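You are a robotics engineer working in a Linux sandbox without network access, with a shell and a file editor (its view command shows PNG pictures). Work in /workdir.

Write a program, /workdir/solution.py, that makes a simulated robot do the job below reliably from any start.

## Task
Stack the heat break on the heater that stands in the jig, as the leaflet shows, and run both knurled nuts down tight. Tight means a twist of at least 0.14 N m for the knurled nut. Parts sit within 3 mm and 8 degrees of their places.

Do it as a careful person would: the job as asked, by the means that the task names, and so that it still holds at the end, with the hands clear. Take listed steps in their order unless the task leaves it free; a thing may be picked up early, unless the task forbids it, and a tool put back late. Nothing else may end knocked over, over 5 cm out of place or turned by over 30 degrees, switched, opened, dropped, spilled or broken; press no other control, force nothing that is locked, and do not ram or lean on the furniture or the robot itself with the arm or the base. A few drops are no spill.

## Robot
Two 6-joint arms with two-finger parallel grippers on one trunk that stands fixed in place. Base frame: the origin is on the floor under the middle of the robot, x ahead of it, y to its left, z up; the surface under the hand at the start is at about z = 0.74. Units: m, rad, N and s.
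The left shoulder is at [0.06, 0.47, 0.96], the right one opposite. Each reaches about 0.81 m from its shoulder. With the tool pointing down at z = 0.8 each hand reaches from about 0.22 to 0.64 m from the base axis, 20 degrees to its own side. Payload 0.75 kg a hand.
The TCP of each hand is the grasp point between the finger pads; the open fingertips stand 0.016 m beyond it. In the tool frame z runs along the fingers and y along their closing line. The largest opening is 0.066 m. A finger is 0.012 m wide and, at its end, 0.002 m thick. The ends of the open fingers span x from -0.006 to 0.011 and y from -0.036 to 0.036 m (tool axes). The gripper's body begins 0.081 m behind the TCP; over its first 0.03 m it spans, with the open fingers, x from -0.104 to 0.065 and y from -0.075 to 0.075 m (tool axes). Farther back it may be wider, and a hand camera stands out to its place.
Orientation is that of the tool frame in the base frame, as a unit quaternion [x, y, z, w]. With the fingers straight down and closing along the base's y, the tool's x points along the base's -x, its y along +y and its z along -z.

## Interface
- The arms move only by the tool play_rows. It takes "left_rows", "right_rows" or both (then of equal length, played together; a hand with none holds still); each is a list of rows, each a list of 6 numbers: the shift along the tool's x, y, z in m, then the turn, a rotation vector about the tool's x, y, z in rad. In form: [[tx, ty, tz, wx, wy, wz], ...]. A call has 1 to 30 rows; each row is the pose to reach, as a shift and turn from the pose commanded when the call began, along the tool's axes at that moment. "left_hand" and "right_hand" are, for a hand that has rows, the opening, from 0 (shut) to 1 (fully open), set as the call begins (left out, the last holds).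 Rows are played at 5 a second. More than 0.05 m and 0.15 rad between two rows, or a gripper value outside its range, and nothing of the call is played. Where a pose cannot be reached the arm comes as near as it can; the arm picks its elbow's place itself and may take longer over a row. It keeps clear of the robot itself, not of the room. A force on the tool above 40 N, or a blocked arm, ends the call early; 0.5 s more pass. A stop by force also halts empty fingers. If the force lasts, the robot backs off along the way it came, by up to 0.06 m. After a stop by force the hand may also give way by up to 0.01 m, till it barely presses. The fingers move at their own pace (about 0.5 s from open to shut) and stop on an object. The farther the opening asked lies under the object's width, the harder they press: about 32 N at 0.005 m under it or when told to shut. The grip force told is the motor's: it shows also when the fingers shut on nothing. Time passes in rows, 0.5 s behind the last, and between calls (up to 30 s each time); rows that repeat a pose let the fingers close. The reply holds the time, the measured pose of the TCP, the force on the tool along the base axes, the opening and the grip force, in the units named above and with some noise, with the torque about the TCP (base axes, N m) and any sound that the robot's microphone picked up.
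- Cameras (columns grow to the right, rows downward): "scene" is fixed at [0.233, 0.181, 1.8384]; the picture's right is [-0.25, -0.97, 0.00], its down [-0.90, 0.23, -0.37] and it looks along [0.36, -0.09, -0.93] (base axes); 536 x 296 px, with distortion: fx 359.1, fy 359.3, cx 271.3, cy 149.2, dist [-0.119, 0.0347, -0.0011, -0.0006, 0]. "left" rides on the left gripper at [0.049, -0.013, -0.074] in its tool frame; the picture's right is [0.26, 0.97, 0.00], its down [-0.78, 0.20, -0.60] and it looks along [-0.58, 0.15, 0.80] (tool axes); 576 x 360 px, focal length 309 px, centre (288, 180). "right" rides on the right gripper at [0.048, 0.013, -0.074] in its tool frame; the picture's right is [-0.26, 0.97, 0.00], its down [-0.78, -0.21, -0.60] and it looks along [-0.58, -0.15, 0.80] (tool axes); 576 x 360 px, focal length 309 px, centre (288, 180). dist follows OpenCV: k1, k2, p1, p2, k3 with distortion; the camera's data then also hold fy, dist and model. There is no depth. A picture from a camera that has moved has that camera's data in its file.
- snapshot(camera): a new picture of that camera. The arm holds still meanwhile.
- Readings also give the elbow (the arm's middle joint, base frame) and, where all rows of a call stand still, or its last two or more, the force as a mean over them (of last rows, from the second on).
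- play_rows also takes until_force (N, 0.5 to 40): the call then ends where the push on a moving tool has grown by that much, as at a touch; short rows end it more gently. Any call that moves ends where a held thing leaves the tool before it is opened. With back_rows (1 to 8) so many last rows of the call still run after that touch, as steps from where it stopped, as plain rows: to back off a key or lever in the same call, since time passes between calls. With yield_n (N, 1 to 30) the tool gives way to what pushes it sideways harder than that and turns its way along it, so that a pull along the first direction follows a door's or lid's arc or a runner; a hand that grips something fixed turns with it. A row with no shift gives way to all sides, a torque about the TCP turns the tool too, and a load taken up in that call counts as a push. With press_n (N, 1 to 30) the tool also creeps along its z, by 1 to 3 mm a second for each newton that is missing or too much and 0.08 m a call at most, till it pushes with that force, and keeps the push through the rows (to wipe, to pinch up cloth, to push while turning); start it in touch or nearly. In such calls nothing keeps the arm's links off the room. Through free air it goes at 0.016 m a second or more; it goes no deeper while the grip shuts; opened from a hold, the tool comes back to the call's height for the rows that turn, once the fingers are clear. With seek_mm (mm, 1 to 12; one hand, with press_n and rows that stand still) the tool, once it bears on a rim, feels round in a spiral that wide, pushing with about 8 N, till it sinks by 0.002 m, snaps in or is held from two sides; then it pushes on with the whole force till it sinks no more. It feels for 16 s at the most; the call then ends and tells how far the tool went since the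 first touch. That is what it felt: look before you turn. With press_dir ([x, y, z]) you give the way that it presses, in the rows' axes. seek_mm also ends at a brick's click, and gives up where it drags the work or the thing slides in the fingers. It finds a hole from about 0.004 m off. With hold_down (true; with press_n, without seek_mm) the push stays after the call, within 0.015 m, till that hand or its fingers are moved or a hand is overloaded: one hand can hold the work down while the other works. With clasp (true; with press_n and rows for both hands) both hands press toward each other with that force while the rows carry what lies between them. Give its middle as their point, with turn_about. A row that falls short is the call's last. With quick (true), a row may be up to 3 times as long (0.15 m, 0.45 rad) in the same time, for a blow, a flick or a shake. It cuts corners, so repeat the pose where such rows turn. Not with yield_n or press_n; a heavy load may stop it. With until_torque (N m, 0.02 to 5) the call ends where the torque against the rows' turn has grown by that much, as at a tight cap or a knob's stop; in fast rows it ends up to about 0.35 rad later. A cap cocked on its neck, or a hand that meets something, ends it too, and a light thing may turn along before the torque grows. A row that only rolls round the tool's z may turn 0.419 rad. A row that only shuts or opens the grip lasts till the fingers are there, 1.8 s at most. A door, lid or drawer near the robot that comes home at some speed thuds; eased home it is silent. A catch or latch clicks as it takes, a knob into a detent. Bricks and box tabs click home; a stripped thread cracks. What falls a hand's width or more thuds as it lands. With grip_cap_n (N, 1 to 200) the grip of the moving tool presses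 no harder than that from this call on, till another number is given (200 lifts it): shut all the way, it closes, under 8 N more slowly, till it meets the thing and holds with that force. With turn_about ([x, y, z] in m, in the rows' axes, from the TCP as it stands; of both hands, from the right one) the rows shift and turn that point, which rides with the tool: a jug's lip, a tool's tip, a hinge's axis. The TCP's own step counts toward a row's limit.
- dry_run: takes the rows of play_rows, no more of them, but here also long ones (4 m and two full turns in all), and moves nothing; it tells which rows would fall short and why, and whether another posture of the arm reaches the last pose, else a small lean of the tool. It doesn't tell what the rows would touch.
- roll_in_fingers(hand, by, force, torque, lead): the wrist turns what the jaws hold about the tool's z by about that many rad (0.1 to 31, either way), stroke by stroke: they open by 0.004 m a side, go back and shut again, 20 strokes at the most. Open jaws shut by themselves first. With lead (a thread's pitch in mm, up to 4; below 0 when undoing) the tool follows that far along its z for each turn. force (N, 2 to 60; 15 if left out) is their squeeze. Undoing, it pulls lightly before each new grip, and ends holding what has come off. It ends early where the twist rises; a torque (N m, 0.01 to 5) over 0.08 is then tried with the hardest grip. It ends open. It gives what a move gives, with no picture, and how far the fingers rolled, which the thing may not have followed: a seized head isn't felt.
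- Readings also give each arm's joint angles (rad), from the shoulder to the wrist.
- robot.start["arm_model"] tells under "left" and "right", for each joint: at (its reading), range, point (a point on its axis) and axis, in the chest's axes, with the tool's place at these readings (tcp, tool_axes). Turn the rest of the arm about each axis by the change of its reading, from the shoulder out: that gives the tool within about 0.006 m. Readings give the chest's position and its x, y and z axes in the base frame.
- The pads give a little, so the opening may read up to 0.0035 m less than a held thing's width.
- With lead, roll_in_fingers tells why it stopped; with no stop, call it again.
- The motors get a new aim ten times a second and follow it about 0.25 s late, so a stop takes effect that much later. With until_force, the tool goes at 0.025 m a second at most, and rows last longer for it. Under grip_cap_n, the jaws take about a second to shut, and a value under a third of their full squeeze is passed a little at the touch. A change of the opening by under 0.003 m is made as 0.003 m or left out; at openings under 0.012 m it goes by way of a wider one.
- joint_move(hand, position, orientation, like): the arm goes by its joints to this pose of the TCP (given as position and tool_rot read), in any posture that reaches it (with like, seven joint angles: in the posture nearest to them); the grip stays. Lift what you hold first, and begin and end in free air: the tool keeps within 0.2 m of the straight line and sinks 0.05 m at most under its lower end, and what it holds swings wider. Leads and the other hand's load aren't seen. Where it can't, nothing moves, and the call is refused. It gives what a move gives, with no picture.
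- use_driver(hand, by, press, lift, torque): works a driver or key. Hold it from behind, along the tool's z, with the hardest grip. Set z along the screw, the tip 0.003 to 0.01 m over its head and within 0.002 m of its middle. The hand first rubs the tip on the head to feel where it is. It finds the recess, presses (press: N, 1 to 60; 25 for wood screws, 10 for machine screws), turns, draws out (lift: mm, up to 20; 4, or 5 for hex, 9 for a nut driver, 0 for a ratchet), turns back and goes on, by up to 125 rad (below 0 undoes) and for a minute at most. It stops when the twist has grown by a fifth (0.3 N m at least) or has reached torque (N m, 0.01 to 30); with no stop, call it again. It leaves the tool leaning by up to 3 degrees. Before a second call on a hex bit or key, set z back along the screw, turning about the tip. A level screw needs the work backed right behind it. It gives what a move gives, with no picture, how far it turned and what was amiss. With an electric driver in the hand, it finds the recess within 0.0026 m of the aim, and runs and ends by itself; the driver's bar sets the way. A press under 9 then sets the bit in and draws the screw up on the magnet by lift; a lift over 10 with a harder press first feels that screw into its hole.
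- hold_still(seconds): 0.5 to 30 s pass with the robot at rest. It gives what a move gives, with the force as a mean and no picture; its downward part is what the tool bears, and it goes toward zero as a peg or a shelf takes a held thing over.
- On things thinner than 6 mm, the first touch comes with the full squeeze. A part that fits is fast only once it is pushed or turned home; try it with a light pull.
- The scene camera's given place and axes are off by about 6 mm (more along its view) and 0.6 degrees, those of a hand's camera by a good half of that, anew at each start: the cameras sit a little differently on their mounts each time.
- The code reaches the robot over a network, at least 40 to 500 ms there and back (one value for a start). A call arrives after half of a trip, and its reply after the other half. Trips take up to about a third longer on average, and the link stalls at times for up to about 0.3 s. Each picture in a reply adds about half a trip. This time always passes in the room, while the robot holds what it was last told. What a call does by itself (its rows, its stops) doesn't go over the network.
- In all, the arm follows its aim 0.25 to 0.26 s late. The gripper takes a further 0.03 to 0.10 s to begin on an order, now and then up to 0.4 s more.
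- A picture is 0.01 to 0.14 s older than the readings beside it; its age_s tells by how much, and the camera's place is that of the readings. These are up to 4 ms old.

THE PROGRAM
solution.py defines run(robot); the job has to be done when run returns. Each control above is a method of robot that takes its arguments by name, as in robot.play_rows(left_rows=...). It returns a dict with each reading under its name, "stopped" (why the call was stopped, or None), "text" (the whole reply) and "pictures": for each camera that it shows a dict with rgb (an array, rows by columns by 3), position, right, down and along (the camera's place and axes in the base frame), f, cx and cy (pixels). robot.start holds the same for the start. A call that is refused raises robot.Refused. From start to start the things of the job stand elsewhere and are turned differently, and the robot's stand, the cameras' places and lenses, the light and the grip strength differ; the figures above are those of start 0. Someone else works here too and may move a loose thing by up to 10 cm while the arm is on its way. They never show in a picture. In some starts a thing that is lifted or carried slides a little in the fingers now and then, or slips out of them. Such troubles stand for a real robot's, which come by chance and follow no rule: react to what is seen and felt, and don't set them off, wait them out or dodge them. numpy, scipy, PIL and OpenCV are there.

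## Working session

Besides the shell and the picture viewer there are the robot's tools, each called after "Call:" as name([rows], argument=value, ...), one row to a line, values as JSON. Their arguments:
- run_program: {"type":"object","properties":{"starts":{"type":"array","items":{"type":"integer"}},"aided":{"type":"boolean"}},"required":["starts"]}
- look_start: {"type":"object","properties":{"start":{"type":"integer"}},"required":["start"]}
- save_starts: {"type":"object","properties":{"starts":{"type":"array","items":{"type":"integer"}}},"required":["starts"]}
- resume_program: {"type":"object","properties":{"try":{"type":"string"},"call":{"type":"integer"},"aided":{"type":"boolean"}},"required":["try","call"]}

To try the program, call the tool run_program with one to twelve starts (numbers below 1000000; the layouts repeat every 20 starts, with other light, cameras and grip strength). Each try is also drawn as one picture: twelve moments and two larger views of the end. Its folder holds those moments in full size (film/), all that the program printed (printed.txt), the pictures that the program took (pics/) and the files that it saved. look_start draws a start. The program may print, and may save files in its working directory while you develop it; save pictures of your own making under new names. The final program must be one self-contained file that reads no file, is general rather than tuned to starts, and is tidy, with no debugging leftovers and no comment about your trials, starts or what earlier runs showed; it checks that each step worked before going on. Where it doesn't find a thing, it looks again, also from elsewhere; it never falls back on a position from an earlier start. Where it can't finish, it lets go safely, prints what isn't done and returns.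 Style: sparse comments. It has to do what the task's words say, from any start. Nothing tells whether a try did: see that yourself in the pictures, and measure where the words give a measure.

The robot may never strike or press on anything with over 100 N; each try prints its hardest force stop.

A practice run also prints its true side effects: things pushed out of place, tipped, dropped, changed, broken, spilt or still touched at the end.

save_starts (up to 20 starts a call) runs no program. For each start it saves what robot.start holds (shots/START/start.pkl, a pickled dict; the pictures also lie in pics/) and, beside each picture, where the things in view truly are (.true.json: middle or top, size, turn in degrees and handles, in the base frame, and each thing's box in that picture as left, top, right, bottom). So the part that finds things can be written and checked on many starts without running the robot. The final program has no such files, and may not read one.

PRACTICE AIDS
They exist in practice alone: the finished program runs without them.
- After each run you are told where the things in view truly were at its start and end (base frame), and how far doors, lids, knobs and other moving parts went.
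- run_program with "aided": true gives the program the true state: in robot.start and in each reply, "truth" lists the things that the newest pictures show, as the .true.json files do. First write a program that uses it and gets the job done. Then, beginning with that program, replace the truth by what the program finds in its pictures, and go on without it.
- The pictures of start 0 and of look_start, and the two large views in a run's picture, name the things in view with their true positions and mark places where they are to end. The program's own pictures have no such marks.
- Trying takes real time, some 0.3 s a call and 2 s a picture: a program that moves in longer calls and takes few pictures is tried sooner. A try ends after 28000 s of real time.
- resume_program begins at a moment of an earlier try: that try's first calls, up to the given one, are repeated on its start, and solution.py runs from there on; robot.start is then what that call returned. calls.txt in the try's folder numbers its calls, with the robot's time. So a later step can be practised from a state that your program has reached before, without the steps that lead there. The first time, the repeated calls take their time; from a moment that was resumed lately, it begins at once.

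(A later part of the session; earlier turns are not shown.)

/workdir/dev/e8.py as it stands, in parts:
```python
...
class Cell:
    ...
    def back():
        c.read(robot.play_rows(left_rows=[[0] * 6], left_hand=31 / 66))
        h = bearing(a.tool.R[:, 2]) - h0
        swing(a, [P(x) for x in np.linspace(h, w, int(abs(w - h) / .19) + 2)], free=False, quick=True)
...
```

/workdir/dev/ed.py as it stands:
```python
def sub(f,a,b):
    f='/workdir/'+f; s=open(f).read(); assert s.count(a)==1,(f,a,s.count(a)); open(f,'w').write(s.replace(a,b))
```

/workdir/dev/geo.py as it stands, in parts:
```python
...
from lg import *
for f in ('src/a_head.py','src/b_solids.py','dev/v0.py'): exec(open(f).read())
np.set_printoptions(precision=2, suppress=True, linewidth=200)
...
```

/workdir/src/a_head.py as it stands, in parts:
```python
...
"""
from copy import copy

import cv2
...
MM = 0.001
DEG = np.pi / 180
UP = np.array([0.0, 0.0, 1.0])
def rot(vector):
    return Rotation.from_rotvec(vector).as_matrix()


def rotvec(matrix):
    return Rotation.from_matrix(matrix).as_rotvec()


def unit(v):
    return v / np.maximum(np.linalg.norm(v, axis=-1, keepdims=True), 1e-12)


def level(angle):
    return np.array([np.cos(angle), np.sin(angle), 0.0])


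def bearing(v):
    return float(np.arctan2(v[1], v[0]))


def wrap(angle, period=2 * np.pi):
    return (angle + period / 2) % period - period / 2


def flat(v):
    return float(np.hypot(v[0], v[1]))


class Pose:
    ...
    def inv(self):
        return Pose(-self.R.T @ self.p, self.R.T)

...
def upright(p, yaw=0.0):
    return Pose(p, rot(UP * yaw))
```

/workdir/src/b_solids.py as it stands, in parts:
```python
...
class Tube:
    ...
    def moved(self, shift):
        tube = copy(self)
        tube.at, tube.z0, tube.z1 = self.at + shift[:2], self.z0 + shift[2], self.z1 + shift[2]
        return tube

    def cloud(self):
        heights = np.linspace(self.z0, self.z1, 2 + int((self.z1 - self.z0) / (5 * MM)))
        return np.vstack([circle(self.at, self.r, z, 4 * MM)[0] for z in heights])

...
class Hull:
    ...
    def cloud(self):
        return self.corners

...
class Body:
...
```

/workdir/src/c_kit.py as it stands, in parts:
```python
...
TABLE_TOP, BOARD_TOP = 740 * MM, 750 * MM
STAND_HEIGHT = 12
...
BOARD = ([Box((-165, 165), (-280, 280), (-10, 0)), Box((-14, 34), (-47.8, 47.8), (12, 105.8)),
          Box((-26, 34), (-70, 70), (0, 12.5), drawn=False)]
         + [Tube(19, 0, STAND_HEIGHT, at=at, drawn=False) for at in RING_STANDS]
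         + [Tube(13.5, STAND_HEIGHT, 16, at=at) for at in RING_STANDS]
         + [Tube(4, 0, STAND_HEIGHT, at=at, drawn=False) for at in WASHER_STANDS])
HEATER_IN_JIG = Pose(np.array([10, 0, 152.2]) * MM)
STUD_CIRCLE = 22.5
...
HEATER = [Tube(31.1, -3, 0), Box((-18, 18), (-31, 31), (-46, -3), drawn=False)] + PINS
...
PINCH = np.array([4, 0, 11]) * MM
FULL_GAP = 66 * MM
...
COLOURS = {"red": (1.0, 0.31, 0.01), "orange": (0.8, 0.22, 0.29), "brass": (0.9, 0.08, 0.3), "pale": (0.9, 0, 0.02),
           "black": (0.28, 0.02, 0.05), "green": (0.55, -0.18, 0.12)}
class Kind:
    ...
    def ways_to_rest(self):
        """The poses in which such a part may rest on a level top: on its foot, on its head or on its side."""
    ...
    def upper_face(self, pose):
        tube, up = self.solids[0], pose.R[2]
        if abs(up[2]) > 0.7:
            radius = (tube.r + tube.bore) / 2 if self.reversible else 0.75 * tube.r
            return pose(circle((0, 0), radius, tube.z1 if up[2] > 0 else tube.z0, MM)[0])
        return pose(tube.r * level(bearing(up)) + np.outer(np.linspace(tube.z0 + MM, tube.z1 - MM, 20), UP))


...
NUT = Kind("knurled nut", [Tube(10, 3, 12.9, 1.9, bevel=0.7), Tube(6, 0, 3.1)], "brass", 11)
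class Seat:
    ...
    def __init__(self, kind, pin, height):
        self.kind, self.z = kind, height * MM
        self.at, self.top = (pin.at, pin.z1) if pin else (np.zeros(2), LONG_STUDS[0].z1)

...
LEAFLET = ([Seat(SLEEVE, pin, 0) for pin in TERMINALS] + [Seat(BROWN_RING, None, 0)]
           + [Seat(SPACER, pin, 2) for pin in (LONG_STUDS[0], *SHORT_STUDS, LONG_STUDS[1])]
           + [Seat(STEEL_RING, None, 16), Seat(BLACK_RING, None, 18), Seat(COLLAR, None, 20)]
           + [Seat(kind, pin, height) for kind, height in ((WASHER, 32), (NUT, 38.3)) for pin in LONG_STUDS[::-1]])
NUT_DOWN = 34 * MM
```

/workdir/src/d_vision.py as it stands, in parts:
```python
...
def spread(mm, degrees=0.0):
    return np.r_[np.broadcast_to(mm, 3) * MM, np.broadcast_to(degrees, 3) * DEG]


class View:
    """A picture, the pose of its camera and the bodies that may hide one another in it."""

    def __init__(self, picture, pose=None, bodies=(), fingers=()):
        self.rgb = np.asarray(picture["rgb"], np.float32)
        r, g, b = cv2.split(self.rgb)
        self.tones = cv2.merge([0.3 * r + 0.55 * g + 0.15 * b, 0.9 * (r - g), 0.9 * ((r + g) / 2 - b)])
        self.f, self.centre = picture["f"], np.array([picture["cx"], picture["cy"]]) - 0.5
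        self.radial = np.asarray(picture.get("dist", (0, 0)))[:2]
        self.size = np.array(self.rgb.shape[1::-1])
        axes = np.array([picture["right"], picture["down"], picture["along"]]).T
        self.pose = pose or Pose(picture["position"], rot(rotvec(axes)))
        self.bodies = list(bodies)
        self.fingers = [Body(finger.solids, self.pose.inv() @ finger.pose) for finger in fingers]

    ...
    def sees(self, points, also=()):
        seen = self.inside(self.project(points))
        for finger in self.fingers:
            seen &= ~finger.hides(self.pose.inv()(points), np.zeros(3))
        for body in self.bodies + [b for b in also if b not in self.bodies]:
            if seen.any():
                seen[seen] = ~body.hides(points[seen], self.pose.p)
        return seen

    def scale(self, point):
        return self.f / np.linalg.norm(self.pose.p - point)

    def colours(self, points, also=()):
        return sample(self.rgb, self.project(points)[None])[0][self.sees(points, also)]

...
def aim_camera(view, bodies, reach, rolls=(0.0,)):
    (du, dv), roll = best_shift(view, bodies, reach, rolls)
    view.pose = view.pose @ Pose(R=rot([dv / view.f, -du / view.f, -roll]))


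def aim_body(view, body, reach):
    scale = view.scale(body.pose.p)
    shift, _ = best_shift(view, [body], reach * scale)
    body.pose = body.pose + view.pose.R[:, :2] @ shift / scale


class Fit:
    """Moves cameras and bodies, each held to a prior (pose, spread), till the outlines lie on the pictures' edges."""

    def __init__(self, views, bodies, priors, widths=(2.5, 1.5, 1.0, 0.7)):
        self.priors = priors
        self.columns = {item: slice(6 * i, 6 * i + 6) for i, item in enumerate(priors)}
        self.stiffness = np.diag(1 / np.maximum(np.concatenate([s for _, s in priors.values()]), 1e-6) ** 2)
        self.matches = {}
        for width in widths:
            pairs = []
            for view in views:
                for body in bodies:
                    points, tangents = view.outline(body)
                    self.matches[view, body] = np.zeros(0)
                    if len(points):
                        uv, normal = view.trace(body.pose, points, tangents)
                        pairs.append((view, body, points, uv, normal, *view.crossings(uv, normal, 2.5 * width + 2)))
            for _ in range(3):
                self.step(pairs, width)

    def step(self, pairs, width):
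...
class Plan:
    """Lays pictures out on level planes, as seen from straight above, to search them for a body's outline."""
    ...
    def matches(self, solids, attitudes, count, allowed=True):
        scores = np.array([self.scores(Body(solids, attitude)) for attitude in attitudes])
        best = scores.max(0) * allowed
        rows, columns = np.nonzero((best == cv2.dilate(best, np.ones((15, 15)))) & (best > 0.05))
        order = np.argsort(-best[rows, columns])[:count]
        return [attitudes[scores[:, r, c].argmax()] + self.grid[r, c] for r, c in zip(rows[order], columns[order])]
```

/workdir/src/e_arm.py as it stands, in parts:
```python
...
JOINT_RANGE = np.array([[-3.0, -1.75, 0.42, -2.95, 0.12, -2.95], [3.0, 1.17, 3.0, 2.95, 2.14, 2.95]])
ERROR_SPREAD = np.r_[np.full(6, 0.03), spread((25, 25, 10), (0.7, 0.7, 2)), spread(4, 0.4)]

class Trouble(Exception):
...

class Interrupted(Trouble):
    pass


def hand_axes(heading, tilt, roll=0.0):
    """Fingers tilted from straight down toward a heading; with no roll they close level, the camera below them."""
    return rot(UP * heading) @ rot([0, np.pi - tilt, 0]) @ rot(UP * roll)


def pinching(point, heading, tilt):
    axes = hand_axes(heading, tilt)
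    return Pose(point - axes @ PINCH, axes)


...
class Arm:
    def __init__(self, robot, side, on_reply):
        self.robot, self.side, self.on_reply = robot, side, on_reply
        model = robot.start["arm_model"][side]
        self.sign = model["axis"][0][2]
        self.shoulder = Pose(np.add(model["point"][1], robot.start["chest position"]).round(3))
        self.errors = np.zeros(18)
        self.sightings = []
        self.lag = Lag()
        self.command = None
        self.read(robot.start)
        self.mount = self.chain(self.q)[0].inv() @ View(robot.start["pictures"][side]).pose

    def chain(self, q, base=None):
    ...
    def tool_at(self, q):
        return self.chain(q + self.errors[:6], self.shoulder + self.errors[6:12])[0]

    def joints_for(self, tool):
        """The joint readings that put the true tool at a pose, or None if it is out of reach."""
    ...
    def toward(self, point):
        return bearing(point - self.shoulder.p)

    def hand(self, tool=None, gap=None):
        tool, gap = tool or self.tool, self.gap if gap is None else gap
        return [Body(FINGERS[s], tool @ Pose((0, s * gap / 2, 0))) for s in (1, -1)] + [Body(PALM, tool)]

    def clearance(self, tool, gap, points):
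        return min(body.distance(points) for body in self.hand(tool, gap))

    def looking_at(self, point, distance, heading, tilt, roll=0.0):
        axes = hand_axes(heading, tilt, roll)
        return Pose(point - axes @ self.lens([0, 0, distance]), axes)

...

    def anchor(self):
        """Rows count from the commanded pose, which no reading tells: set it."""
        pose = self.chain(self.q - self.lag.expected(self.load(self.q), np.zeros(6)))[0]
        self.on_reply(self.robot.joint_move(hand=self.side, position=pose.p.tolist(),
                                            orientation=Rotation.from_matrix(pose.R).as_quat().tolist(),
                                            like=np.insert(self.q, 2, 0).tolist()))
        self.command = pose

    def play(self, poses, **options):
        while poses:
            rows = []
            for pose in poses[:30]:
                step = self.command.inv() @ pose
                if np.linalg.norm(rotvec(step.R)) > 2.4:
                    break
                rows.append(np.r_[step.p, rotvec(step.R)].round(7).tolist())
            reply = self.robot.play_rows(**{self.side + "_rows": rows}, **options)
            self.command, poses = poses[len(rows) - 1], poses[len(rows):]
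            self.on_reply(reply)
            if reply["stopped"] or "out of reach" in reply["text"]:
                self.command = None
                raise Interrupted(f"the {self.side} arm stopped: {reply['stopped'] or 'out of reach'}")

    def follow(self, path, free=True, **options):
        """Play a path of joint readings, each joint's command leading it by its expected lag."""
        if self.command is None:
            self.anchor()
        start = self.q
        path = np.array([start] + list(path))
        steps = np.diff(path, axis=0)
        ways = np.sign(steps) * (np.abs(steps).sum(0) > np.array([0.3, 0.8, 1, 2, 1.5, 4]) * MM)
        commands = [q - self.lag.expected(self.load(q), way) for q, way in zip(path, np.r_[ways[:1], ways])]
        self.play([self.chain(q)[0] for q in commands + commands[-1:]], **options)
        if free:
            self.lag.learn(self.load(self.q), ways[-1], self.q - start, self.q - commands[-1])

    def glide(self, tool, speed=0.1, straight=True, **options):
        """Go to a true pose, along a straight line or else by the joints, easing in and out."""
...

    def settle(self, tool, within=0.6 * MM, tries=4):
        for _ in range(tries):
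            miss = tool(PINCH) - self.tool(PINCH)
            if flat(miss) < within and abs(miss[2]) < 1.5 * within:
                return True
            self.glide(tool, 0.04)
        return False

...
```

```bash
cd /workdir && grep -rh "short\|reach" runs/00[4-9]*/printed.txt runs/00[2-3]*/printed.txt 2>/dev/null | cut -c1-300 | sort | uniq -c | sort -rn | head -5; python3 - <<'EOF'
exec(open('dev/ed.py').read())
sub('src/d_vision.py','''    def __init__(self, picture, pose=None, bodies=(), fingers=()):
        self.rgb''','''    def __init__(self, reply, camera, pose=None, bodies=(), fingers=()):
        picture, self.camera = reply["pictures"][camera], camera
        self.rgb''')
sub('src/d_vision.py','''        for body in self.bodies + [b for b in also if b not in self.bodies]:''','''        for body in {*self.bodies, *also}:''')
sub('src/d_vision.py','widths=(2.5, 1.5, 1.0, 0.7)):','coarsest=2.5):')
sub('src/d_vision.py','        for width in widths:\n','        for width in [w for w in (6, 4, 2.5, 1.5, 1, 0.7) if w <= coarsest]:\n')
sub('src/e_arm.py','View(robot.start["pictures"][side]).pose\n','''View(robot.start, side).pose
        self.home = Pose(self.shoulder([0.22, self.sign * 0.14, 0.12]), hand_axes(self.sign * 20 * DEG, 0))
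''')
sub('src/e_arm.py','''class Interrupted(Trouble):
    pass


''','')
s=open('src/e_arm.py').read()
a=s.index('    def anchor(self):'); b=s.index('    def follow(self')
s=s[:a]+'''    def anchor(self):
        """Rows count from the commanded pose, which no reading tells: set it."""
        self.command = self.chain(self.q - self.lag.expected(self.load(self.q), np.zeros(6)))[0]
        with suppress(self.robot.Refused):
            self.on_reply(self.robot.joint_move(hand=self.side, position=self.command.p.tolist(),
                                                orientation=Rotation.from_matrix(self.command.R).as_quat().tolist(),
                                                like=np.insert(self.q, 2, 0).tolist()))

    def play(self, poses, gap=None, **options):
        if gap is not None:
            options[self.side + "_hand"] = float(min(gap / FULL_GAP, 1))
        while poses:
            steps = [self.command.inv() @ pose for pose in poses[:30]]
            rows = [np.r_[step.p, rotvec(step.R)].round(7).tolist() for step in steps]
            rows = list(takewhile(lambda row: np.linalg.norm(row[3:]) < 2.4, rows))
            try:
                reply = self.robot.play_rows(**{self.side + "_rows": rows}, **options)
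            except self.robot.Refused as refusal:
                self.command = None
                raise Trouble(f"a move of the {self.side} arm was refused: {refusal}")
            stop = reply["stopped"] or "out of reach" in reply["text"] and "out of reach"
            self.command, poses = None if stop else poses[len(rows) - 1], poses[len(rows):]
            self.on_reply(reply)
            if stop:
                raise Trouble(f"the {self.side} arm stopped: {stop}")

'''+s[b:]
a=s.index('    def settle(self')
s=s[:a]+'''    def settle(self, tool):
        for _ in range(5):
            self.glide(tool, 0.04)
            miss = tool(PINCH) - self.tool(PINCH)
            if np.linalg.norm(miss) < 1.2 * MM:
                break
        if np.linalg.norm(miss) > 3 * MM:
            raise Trouble(f"the {self.side} hand does not get to its place")

    def grip(self, gap, force=GRIP_FORCE):
        if self.command is None:
            self.anchor()
        self.play([self.command] * (7 if gap == 0 else 3), gap, grip_cap_n=force)
'''
s=s.replace('ERROR_SPREAD = ','GRIP_FORCE = 15\nERROR_SPREAD = ',1)
open('src/e_arm.py','w').write(s)
sub('src/a_head.py','from copy import copy\n','from contextlib import suppress\nfrom copy import copy\nfrom functools import cache\nfrom itertools import product, takewhile\n')
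open('src/d_vision.py','a').write('\n\n')
EOF
cat > src/f_cell.py <<'EOF'


# ---------------------------------------------------------------- what is where

class Part(Body):
    """A part of the kit, riding on the board, the heater or a hand."""

    def __init__(self, kind, pose, carrier):
        super().__init__(kind.solids, pose)
        self.kind, self.origin = kind, pose
        self.ride(carrier)

    def ride(self, carrier):
        self.carrier, self.offset = carrier, carrier.pose.inv() @ self.pose

    @property
    def middle(self):
        return self.pose(UP * self.kind.height / 2)


class Cell:
    def __init__(self, robot):
        self.robot = robot
        self.arms = [Arm(robot, side, self.read) for side in ("left", "right")]
        self.board, self.heater = Body(BOARD, Pose()), Body(HEATER, Pose())
        self.parts, self.greys = [], {}

    def read(self, reply):
        for arm in self.arms:
            arm.read(reply)
        self.update()
        for part in self.parts:
            if part.carrier in self.arms and part.carrier.gap < 0.65 * part.kind.width:
                self.parts.remove(part)
                raise Trouble(f"the {part.kind.name} slipped out of the fingers")

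    def update(self):
        for part in self.parts:
            part.pose = part.carrier.pose @ part.offset

    def on(self, carrier):
        return [part for part in self.parts if part.carrier is carrier]

    def other(self, arm):
        return self.arms[arm is self.arms[0]]

    def obstacles(self, but=None):
        bodies = [self.board, self.heater] + self.on(self.board) + self.on(self.heater)
        return np.vstack([body.cloud() for body in bodies if body is not but])

    def view(self, arm=None):
        camera = arm.side if arm else "scene"
        bodies = [self.board, self.heater] + self.parts + [b for a in self.arms if a is not arm for b in a.hand()]
        return View(self.robot.snapshot(camera=camera), camera, arm and arm.camera, bodies, arm.hand()[:2] if arm else ())

    def find_board(self, views):
        self.board.pose = self.heater.pose = Pose()
        attitudes = [upright(UP * BOARD_TOP, yaw) for yaw in np.arange(0, 180, 2) * DEG]
        fits = []
        for pose in Plan(views, (0.55, 0), (0.5, 0.7), 5 * MM).matches(BOARD[:1], attitudes, 3):
            for turn in (0, np.pi):
                board = Body(BOARD, pose @ Pose(R=rot(UP * turn)))
                fit = Fit(views, [board], {board: (board.pose, spread((20, 20, 2), (0.1, 0.1, 3)))})
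                fits.append((fit.support(board), *board.pose.p[:2], board.pose.yaw))
        support, x, y, yaw = max(fits, default=np.zeros(4))
        self.board.pose = upright((x, y, BOARD_TOP), yaw)
        self.heater.pose = self.board.pose @ HEATER_IN_JIG
        return support > 0.45

    def sight_camera(self, arm):
        """Take a picture of the kit and learn from it where the arm's camera truly is."""
        view, kit = self.view(arm), [self.board, self.heater]
        reach, rolls = (24, 2) if arm.sightings else (70, 8)
        aim_camera(view, kit, reach, np.arange(-rolls, rolls + 1) * DEG)
        fit = Fit([view], kit, {view: (view.pose, spread(15, 4))}, 6)
        if fit.support(self.board) < 0.6:
            return []
        arm.calibrate(view.pose, fit.information)
        return [view]

    def sight_board(self, views):
        fit = Fit(views, [self.board], {self.board: (self.board.pose, spread((10, 10, 0), (0, 0, 2)))}, 6)
        self.heater.pose = self.board.pose @ HEATER_IN_JIG
        self.update()
        return fit.support(self.board) > 0.55

    def sight_stack(self, arms):
        """Take pictures of the stack and place the heater as the first arm sees it."""
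        views = [self.view(arm) for arm in arms]
        priors = {view: (view.pose, spread(0.6, 0.12)) for view in views[1:]}
        priors[self.heater] = self.board.pose @ HEATER_IN_JIG, spread((2, 2, 0.7), (0.25, 0.25, 1))
        for _ in range(2):
            if Fit(views, [self.heater], priors, 4).support(self.heater) > 0.55:
                self.update()
                return views
            aim_body(views[0], self.heater, 8 * MM)
        raise Trouble("the heater is not where it was")

    def sight_part(self, arm, part, reach):
        """Check that a part still lies where it was seen, and place it as this arm sees it."""
        view, expected = self.view(arm), part.pose
        aim_body(view, part, reach)
        if Fit([view], [part], {part: (expected, spread((2, 2, 0.1), (0, 0, 3)))}, 4).support(part) < 0.55:
            self.parts.remove(part)
            raise Trouble(f"the {part.kind.name} is not where it was")
        part.ride(part.carrier)

    def sight_load(self, part):
        """Find how a part that is held over the stack sits in the fingers, where it may have slid or swung."""
        arm, expected, fits = part.carrier, part.pose, []
        views = self.sight_stack([arm, self.other(arm)])
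        pinch = arm.tool @ Pose(PINCH)
        for swing in (None, 0, 10, -10, 20, -20):
            if swing is not None:
                part.pose = pinch @ Pose(R=rot([0, swing * DEG, 0])) @ pinch.inv() @ expected
                for view in views + views[:1]:
                    aim_body(view, part, 6 * MM)
            fits.append((Fit(views, [part], {part: (part.pose, spread(2, 4))}, 4).support(part), part.pose))
            if fits[-1][0] > 0.85:
                break
        support, part.pose = max(fits, key=lambda fit: fit[0])
        if support < 0.55:
            raise Trouble(f"the {part.kind.name} is not seen in the fingers")
        # Small parts show their lean too poorly to be trusted over the way they were taken.
        if not part.kind.is_ring and (expected.inv() @ part.pose).lean < 5 * DEG:
            Fit(views, [part], {part: (Pose(part.pose.p, expected.R), spread(1, 0.2))})
        part.ride(arm)

    def find_on_pin(self, seat, views):
        kind, fits = seat.kind, []
        for z in np.arange(seat.z, seat.top + 1.5 * MM, 2.5 * MM):
            part = Part(kind, self.heater.pose @ seat.pose(z), self.heater)
            lean = 6 if fits else 1
            fit = Fit(views, [part], {part: (part.pose, spread((0.4, 0.4, 1), (lean, lean, 1)))})
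            fits.append((fit.support(part) * (self.colour(kind, part.pose, views) in (kind.colour, None)), part))
            if fits[0][0] > 0.75:
                break
        support, part = max(fits, key=lambda fit: fit[0])
        part.ride(self.heater)
        return part if support > 0.5 else None

    def colour(self, kind, pose, views):
        face = kind.upper_face(pose)
        found = [view.colours(face, [Body(kind.solids, pose)]) / self.greys[view.camera]
                 for view in views if unit(view.pose.p - face[0])[2] > 0.2]
        if sum(map(len, found)) < 5:
            return None
        r, g, b = np.median(np.vstack(found), axis=0) + 0.01
        tint = np.array([(r + g + b) / 3, (r - g) / (r + g), (g - b) / (g + b)])
        return min(COLOURS, key=lambda name: np.linalg.norm((tint - COLOURS[name]) * [0.3, 1, 1]))

    def candidates(self, kind, plan):
        on_board = np.all(np.abs(self.board.pose.inv()(plan.grid)[..., :2]) < BOARD[0].corners[-1, :2], axis=-1)
        on_stand = np.zeros_like(on_board)
        for at in kind.stands:
            on_stand |= np.linalg.norm((plan.grid - self.board.pose(np.r_[at, 0] * MM))[..., :2], axis=-1) < 5 * MM
        for floor, allowed in ((BOARD_TOP + STAND_HEIGHT * MM, on_stand), (BOARD_TOP, on_board & ~on_stand),
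                               (TABLE_TOP, ~on_board)):
            for poses in kind.ways_to_rest() if allowed.any() else ():
                yield from plan.matches(kind.solids, [pose + UP * floor for pose in poses], 8, allowed)

    def take_stock(self, wanted, views):
        """Find the loose parts: the best matches that do not overlap, as many of each kind as are wanted."""
        for view in views:
            view.bodies = [body for body in view.bodies if body not in self.on(self.board)]
        plan, found = Plan(views, self.board.pose.p - (0.04, 0, 0), (0.29, 0.44), MM), []
        for kind in dict.fromkeys(wanted):
            for pose in self.candidates(kind, plan):
                near = sorted(views, key=lambda v: -v.scale(pose.p) * v.sees(kind.upper_face(pose)).mean())[:4]
                if self.colour(kind, pose, near) == kind.colour:
                    part = Part(kind, pose, self.board)
                    fit = Fit(near, [part], {part: (pose, spread((2, 2, 0.15), (0.2, 0.2, 8)))})
                    found.append((fit.support(part), part))
                if sum(part.kind is kind and support > 0.8 for support, part in found) == wanted.count(kind):
                    break
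        self.parts, missing = [part for part in self.parts if part.carrier is not self.board], list(wanted)
        for support, part in sorted(found, key=lambda match: -match[0]):
            free = all(flat(part.middle - other.middle) > 0.8 * (part.kind.radius + other.kind.radius)
                       for other in self.on(self.board))
            if support > 0.68 and free and part.kind in missing:
                missing.remove(part.kind)
                part.ride(self.board)
                self.parts.append(part)
        return missing
EOF
cat > src/g_job.py <<'EOF'


# ---------------------------------------------------------------- the job

TILT = 48 * DEG
OVER_STUDS = 60 * MM
NUT_OPENING = 31 * MM
TIGHT = 0.14

# Looks at the kit: the point (ahead of the board's middle, toward the arm's side, up; m), the camera's distance,
# and the hand's heading, tilt and roll (degrees).
OVERVIEW = [((0, 0.08, 0), 0.45, 0, 0, 0), ((0, 0.17, 0), 0.34, 10, -10, 35), ((0, 0.17, 0), 0.3, -25, -15, -35),
            ((0, 0.17, 0), 0.25, 0, 15, 0)]
CALIBRATION = OVERVIEW[:3] + [((0, 0.17, 0), 0.36, 10, 25, 140), ((0.01, 0, 0.167), 0.24, 10, 60, 130),
                              ((0.01, 0, 0.167), 0.25, 0, 15, 0), ((0.01, 0, 0.167), 0.18, 0, 38, 0)] + OVERVIEW[3:]
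SEARCH = [((-0.13, 0.03, 0), 0.3, 0, -15, 0), ((-0.2, 0.2, 0), 0.33, 0, -20, 0), ((-0.1, 0.35, 0), 0.33, 0, -20, 0),
          ((0.1, 0.3, 0), 0.36, 0, -5, 0), ((0.1, 0.03, 0), 0.33, 35, 15, 0)]


class Job(Cell):
    def __init__(self, robot):
        super().__init__(robot)
        self.seats = list(LEAFLET)
        self.tight, self.free_twists = set(), {}
        self.stock_is_known = False

    def porch(self, arm):
        heading = arm.toward(self.heater.pose.p)
        return pinching(self.heater.pose.p + 0.09 * UP - 0.11 * level(heading + arm.sign * 25 * DEG), heading, TILT)

    def travel(self, arm, goal, gap=None):
        """Go to a pose by the shortest route that keeps the hand and its load clear."""
        start, load = arm.tool, self.on(arm)
        if np.linalg.norm((goal - start) / spread(6, 3)) < 1 and gap is None:
            return
        clouds = [self.obstacles(), np.vstack([body.cloud() for body in self.other(arm).hand()])]

        def room(tool):
            bodies = arm.hand(tool, max(arm.gap, gap or 0)) + [Body(part.solids, tool @ part.offset) for part in load]
            return np.array([min(body.distance(cloud) for body in bodies) for cloud in clouds])

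        @cache
        def squeeze(a, b):
            qa, qb = arm.q if a is start else arm.joints_for(a), arm.joints_for(b)
            if qa is None or qb is None:
                return np.inf
            return max(np.maximum(wanted - room(arm.tool_at(q)), 0).sum() for q in np.linspace(qa, qb, 20))

        wanted = np.minimum(np.minimum(room(start), room(goal)) - 3 * MM, 25 * MM)
        stops = product(([], [start + 0.06 * UP]), ([], [self.porch(arm)], [arm.home]), ([], [goal + 0.06 * UP]))
        best = np.inf, [goal]
        for route in sorted((sum(via, []) + [goal] for via in stops), key=len):
            best = min(best, (max(map(squeeze, [start] + route, route)), route), key=lambda option: option[0])
            if best[0] == 0:
                break
        for pose in best[1]:
            arm.glide(pose, 0.16, False, gap=gap)

    def watch(self, arm):
        point = self.heater.pose(30 * MM * UP)
        self.travel(arm, arm.looking_at(point, 0.2, arm.toward(point) + arm.sign * 22 * DEG, 30 * DEG),
                    FULL_GAP if arm.gap < 0.9 * FULL_GAP else None)

    def tour(self, arm, looks):
        self.travel(self.other(arm), self.other(arm).home)
        for (ahead, aside, up), distance, heading, tilt, roll in looks:
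            point = self.board.pose.p + (ahead, -arm.sign * aside, up)
            tool = arm.looking_at(point, distance, arm.toward(point) + arm.sign * heading * DEG, tilt * DEG,
                                  arm.sign * roll * DEG)
            if arm.joints_for(tool) is not None:
                self.travel(arm, tool, FULL_GAP)
                yield

    def calibrate(self, arm):
        arm.sightings = []
        views = [view for _ in self.tour(arm, CALIBRATION) for view in self.sight_camera(arm)]
        if len(views) < 6:
            raise Trouble(f"the {arm.side} camera does not find the kit")
        for view, (q, _, _) in zip(views, arm.sightings):
            view.pose = arm.tool_at(q) @ arm.lens
        self.greys[arm.side] = np.median(np.vstack([view.colours(self.board.cloud()) for view in views]), axis=0)
        return views

    def survey(self):
        for arm in self.arms:
            self.travel(arm, arm.home, FULL_GAP)
        if not self.find_board([self.view()]) and not self.find_board([self.view(arm) for arm in [None] + self.arms]):
            raise Trouble("the kit board is not found")
        self.update()
        return [view for arm in self.arms for view in self.calibrate(arm)]

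    def look_around(self):
        views = [self.view(arm) for arm in self.arms if len(self.greys) == 2 for _ in self.tour(arm, OVERVIEW)]
        if not views or not self.sight_board(views):
            views = self.survey()
        wanted = [seat.kind for seat in self.seats]
        if self.take_stock(wanted, views):
            views += [self.view(arm) for arm in self.arms for _ in self.tour(arm, SEARCH)]
            if wanted[0] in self.take_stock(wanted, views):
                raise Trouble(f"a {wanted[0].name} is not found")
        self.stock_is_known = True

    def holding(self, grasp, seat, z, heading):
        """The tool pose that holds a part upright over its seat, with its foot at height z."""
        turn = heading - bearing((self.heater.pose @ grasp).R[:, 2])
        if seat.kind.is_ring:
            turn -= wrap(turn, np.pi / 2)
        return self.heater.pose @ seat.pose(z, turn) @ grasp

    def choose_grasp(self, part, seat):
        """An arm, the way up to take the part and the tool's pose on it, such that the arm can also set it down."""
        kind, obstacles, options = part.kind, self.obstacles(part), []
        flips = [Pose(), kind.flip][:1 + kind.reversible]
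        for arm, flip, tilt, spin in product(self.arms, flips, (48, 52, 44, 58), range(0, 360, 5)):
            grasp = pinching(UP * kind.grip_height, spin * DEG, tilt * DEG)
            tool = part.pose @ flip @ grasp
            if tool.R[2, 2] > -0.4 or abs(tool.R[2, 1]) > 0.1:
                continue
            path = [tool @ Pose(-back * UP) for back in (0, 0.02, 0.07)] + [tool + 0.04 * UP]
            heading = arm.toward(self.heater.pose.p)
            joints = [arm.joints_for(pose) for pose in path + [self.holding(grasp, seat, OVER_STUDS, heading)]]
            if any(q is None for q in joints):
                continue
            room = min(arm.clearance(pose, min(kind.width + 14 * MM, FULL_GAP), obstacles) for pose in path)
            elbow, wrist = np.min(joints, axis=0)[[2, 4]]
            cost = (max(0, 10 - room / MM) + 10 * max(0, 0.3 - wrist) + 10 * max(0, 0.7 - elbow) + 20 * abs(tool.R[2, 1])
                    + 0.3 * abs(wrap(bearing(tool.R[:, 2]) - heading)) + 10 * abs(tilt * DEG - TILT)
                    + 15 * kind.is_ring * abs(wrap((spin - 45) * DEG, np.pi / 2)) + 10 * flat(tool.p - arm.shoulder.p))
            if room > 0.5 * MM:
                options.append((cost, arm, flip, grasp))
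        if not options:
            raise Trouble(f"the {kind.name} lies where no hand can take it")
        return min(options, key=lambda option: option[0])[1:]

    def pick(self, part, seat):
        arm, flip, grasp = self.choose_grasp(part, seat)
        part.offset = part.offset @ flip
        self.update()
        self.watch(self.other(arm))
        self.travel(arm, part.pose @ grasp @ Pose(-70 * MM * UP), FULL_GAP)
        self.sight_part(arm, part, 5 * MM)
        arm.glide(part.pose @ grasp @ Pose(-12 * MM * UP), 0.06, gap=part.kind.width + 14 * MM)
        arm.settle(part.pose @ grasp)
        self.sight_part(arm, part, 2 * MM)
        arm.grip(0)
        if abs(arm.gap + MM - part.kind.width) > 3 * MM:
            raise Trouble(f"the fingers missed the {part.kind.name}")
        part.pose = part.origin = part.pose + arm.tool.R[:, 1] * -arm.tool.inv()(part.middle)[1]
        part.ride(arm)
        arm.glide(arm.tool + 40 * MM * UP, 0.05)

    def choose_descent(self, part, seat, gap):
        """The heading that lets the fingers take the part lowest down its pin, and how low that is."""
        arm, grasp, options = part.carrier, part.offset.inv(), []
        obstacles = self.obstacles()
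        obstacles = obstacles[obstacles[:, 2] > self.heater.pose.p[2] - 0.1]
        for swerve in [0] if part.kind.is_ring else np.arange(-24, 25, 6) * DEG:
            heading, low = arm.toward(self.heater.pose.p) + swerve, seat.top
            if any(arm.joints_for(self.holding(grasp, seat, z, heading)) is None for z in (seat.z, OVER_STUDS + 0.01)):
                continue
            while low > seat.z + 1.4 * MM and all(
                    arm.clearance(self.holding(grasp, seat, low - MM, heading), opening, obstacles) > 1.5 * MM
                    for opening in (gap, part.kind.width)):
                low -= MM
            options.append((low + 8 * MM * abs(swerve), heading, low))
        if not options:
            raise Trouble(f"the {part.kind.name} sits too crooked in the fingers")
        return min(options)[1:]

    def misfit(self, part, seat):
        """How far a part's holes are from their pins, sideways."""
        pose = (self.heater.pose @ seat.pose(0)).inv() @ part.pose
        turned = part.kind.is_ring * STUD_CIRCLE * MM * abs(wrap(pose.yaw, np.pi / 2))
        return np.hypot(abs(pose.p[0]) + turned, pose.p[1])

    def height(self, part):
        return self.heater.pose.inv()(part.pose.p)[2]

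    def thread(self, part, seat, heading):
        """Bring a held part over its pin and down onto it."""
        def lower(z, speed, **options):
            part.carrier.glide(self.holding(part.offset.inv(), seat, z, heading), speed, **options)

        for _ in range(8):
            for _ in range(6):
                lower(seat.top + 3 * MM, 0.04)
                if self.misfit(part, seat) < 0.55 * MM:
                    break
            self.sight_load(part)
            if self.misfit(part, seat) < 0.85 * MM:
                lower(seat.top - 4.5 * MM, 0.01, free=False)
                self.sight_load(part)
                if self.height(part) < seat.top - 2.2 * MM and self.misfit(part, seat) < 2 * MM:
                    return
                lower(seat.top + 6 * MM, 0.03, free=False)
                self.sight_load(part)
        raise Trouble(f"the {part.kind.name} does not go onto its pin")

    def set_down(self, part, seat):
        arm, gap = part.carrier, part.kind.width + 7 * MM
        heading, _ = self.choose_descent(part, seat, gap)
        self.travel(arm, self.holding(part.offset.inv(), seat, OVER_STUDS, heading))
        self.sight_load(part)
        heading, low = self.choose_descent(part, seat, gap)
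        self.thread(part, seat, heading)
        for _ in range(3):
            arm.glide(self.holding(part.offset.inv(), seat, low, heading), 0.02, free=False)
            if self.height(part) < low + 2.5 * MM:
                break
            self.sight_load(part)
        self.parts.remove(part)
        arm.grip(gap)
        arm.glide(self.holding(part.offset.inv(), seat, OVER_STUDS + 5 * MM, heading), 0.05)

    def back_off(self):
        """Bring both hands into free air; what they hold goes back to where it was taken."""
        for arm in self.arms:
            if not self.on(arm):
                arm.grip(arm.gap + 8 * MM)
            if arm.clearance(arm.tool, arm.gap, self.obstacles()) < 25 * MM:
                rises = [arm.tool + rise * MM * UP for rise in range(60, 0, -10)]
                arm.glide(next((pose for pose in rises if arm.joints_for(pose) is not None), rises[-1]), 0.04, free=False)
            arm.anchor()
            for part in self.on(arm):
                self.travel(arm, part.origin @ part.offset.inv() + 40 * MM * UP)
                arm.glide(part.origin @ part.offset.inv() + MM * UP, 0.03, free=False)
                self.parts.remove(part)
                arm.grip(part.kind.width + 10 * MM)
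                arm.glide(arm.tool + 40 * MM * UP, 0.05)
        for arm in self.arms:
            self.travel(arm, arm.home, FULL_GAP)

    def seated(self, seat, arms):
        """Look at a seat. A part that sits in it joins the stack; one that hangs on the pin is noted to be taken again."""
        part = self.find_on_pin(seat, self.sight_stack(arms))
        done = part and self.height(part) < seat.z + 1.8 * MM and part.offset.lean < 6 * DEG
        if done and seat.kind is not NUT:
            self.heater.solids = self.heater.solids + [solid.moved(part.offset.p) for solid in part.solids]
        elif part:
            part.ride(self.heater if done else self.board)
            self.parts.append(part)
        return done

    def fill(self, seat):
        if not self.stock_is_known:
            if seat.tried:
                for arm in self.arms:
                    self.watch(arm)
                with suppress(Trouble):
                    if self.seated(seat, self.arms):
                        return
            self.look_around()
        part = min((part for part in self.on(self.board) if part.kind is seat.kind),
                   key=lambda part: part.pose.p[0] - part.pose.p[2] - 0.1 * abs(part.pose.p[1]))
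        self.pick(part, seat)
        arm, seat.tried = part.carrier, True
        self.set_down(part, seat)
        if not self.seated(seat, [arm, self.other(arm)]):
            raise Trouble(f"the {seat.kind.name} has not come to rest in its seat")

    def nut_grasp(self, arm, nut, swing, lift=0.0):
        return pinching(nut.pose.p + (NUT.grip_height - MM + lift) * UP, arm.toward(nut.pose.p) + swing, TILT)

    def sight_nut(self, arm, nut):
        views = self.sight_stack([arm])
        if Fit(views, [nut], {nut: (nut.pose, spread((0.3, 0.3, 1), 0.1))}).support(nut) < 0.5:
            raise Trouble("the nut is not seen on its stud")
        nut.offset = Pose(np.r_[nut.offset.p[:2], self.height(nut)])
        self.update()

    def stroke(self, arm, nut, span, force, step):
        """Grip the nut, swing the hand clockwise round it, let go and swing back. Returns the twist that was felt."""
        path = [arm.joints_for(self.nut_grasp(arm, nut, swing)) for swing in np.linspace(span, -span, int(2 * span / step) + 2)]
        arm.follow(path[:1] + path, False, gap=NUT.width - 8 * MM, grip_cap_n=force, quick=True)
        twist = arm.reply[arm.side + "_torque"][2]
        arm.follow(path[-1:] * (force > GRIP_FORCE) + path[::-1], False, gap=NUT_OPENING, quick=True)
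        return twist

    def tighten(self, nut):
        arm = min(self.arms, key=lambda arm: flat(nut.pose.p - arm.shoulder.p))

        def in_reach(swing):
            q = arm.joints_for(self.nut_grasp(arm, nut, swing))
            return q is not None and q[2] > 0.62

        span = max((s for s in np.arange(12, 47, 2) * DEG if in_reach(s) and in_reach(-s)), default=10 * DEG)
        self.travel(self.other(arm), self.other(arm).home)
        self.travel(arm, self.nut_grasp(arm, nut, span, 25 * MM), NUT_OPENING)
        self.sight_nut(arm, nut)
        arm.glide(self.nut_grasp(arm, nut, span), 0.05)
        free, heights = self.free_twists.setdefault(nut, []), []
        while self.height(nut) > NUT_DOWN + 0.8 * MM or not free:
            free += [self.stroke(arm, nut, span, 12, 0.2) for _ in range(2)]
            self.sight_nut(arm, nut)
            heights.append(self.height(nut))
            if len(heights) > 5 and heights[-6] - heights[-1] < 0.4 * MM:
                break
        twists = []
        while len(twists) < 3 or np.median(twists[-3:]) < 1.2 * TIGHT or twists[-1] < 1.2 * TIGHT:
            if len(twists) == 16:
                raise Trouble("the nut does not come tight")
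            twists.append(self.stroke(arm, nut, span, 34, 0.12) - np.median(free))
            self.sight_nut(arm, nut)
        arm.glide(self.nut_grasp(arm, nut, span, 25 * MM), 0.05)
        if self.height(nut) > NUT_DOWN + 1.5 * MM:
            raise Trouble("the nut binds above its washer")
        self.tight.add(nut)

    def persist(self, step, subject):
        for attempts_left in range(5, -1, -1):
            try:
                return step(subject)
            except Trouble as trouble:
                if not attempts_left:
                    raise
                print(f"Trying again: {trouble}.")
                self.stock_is_known = False
                self.withdraw()

    def withdraw(self):
        for _ in range(3):
            with suppress(Trouble):
                return self.back_off()

    def work(self):
        while self.seats:
            self.persist(self.fill, self.seats[0])
            self.seats.pop(0)
        first, second = self.on(self.heater)
        # The second nut presses the stack together, which may slacken the first.
        for nut in (first, second, first):
            self.persist(self.tighten, nut)


def run(robot):
    job = Job(robot)
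    try:
        job.work()
    except Trouble as trouble:
        undone = [f"put on the {seat.kind.name}" for seat in job.seats] + [f"tighten {2 - len(job.tight)} of the nuts"]
        print(f"Giving up: {trouble}. Not done: {', '.join(undone)}.")
    job.withdraw()
EOF
python3 - <<'EOF'
exec(open('/workdir/dev/ed.py').read())
sub('src/c_kit.py','        self.kind, self.z = kind, height * MM\n','        self.kind, self.z, self.tried = kind, height * MM, False\n')
EOF
```

```text
      1 left hand would fall short: row 1 (row 1: joint 6 at its end (1 is at the shoulder); short by 0.001 m and 0.244 rad; another posture of the arm reaches the last pose)
      1 every row is in reach
```

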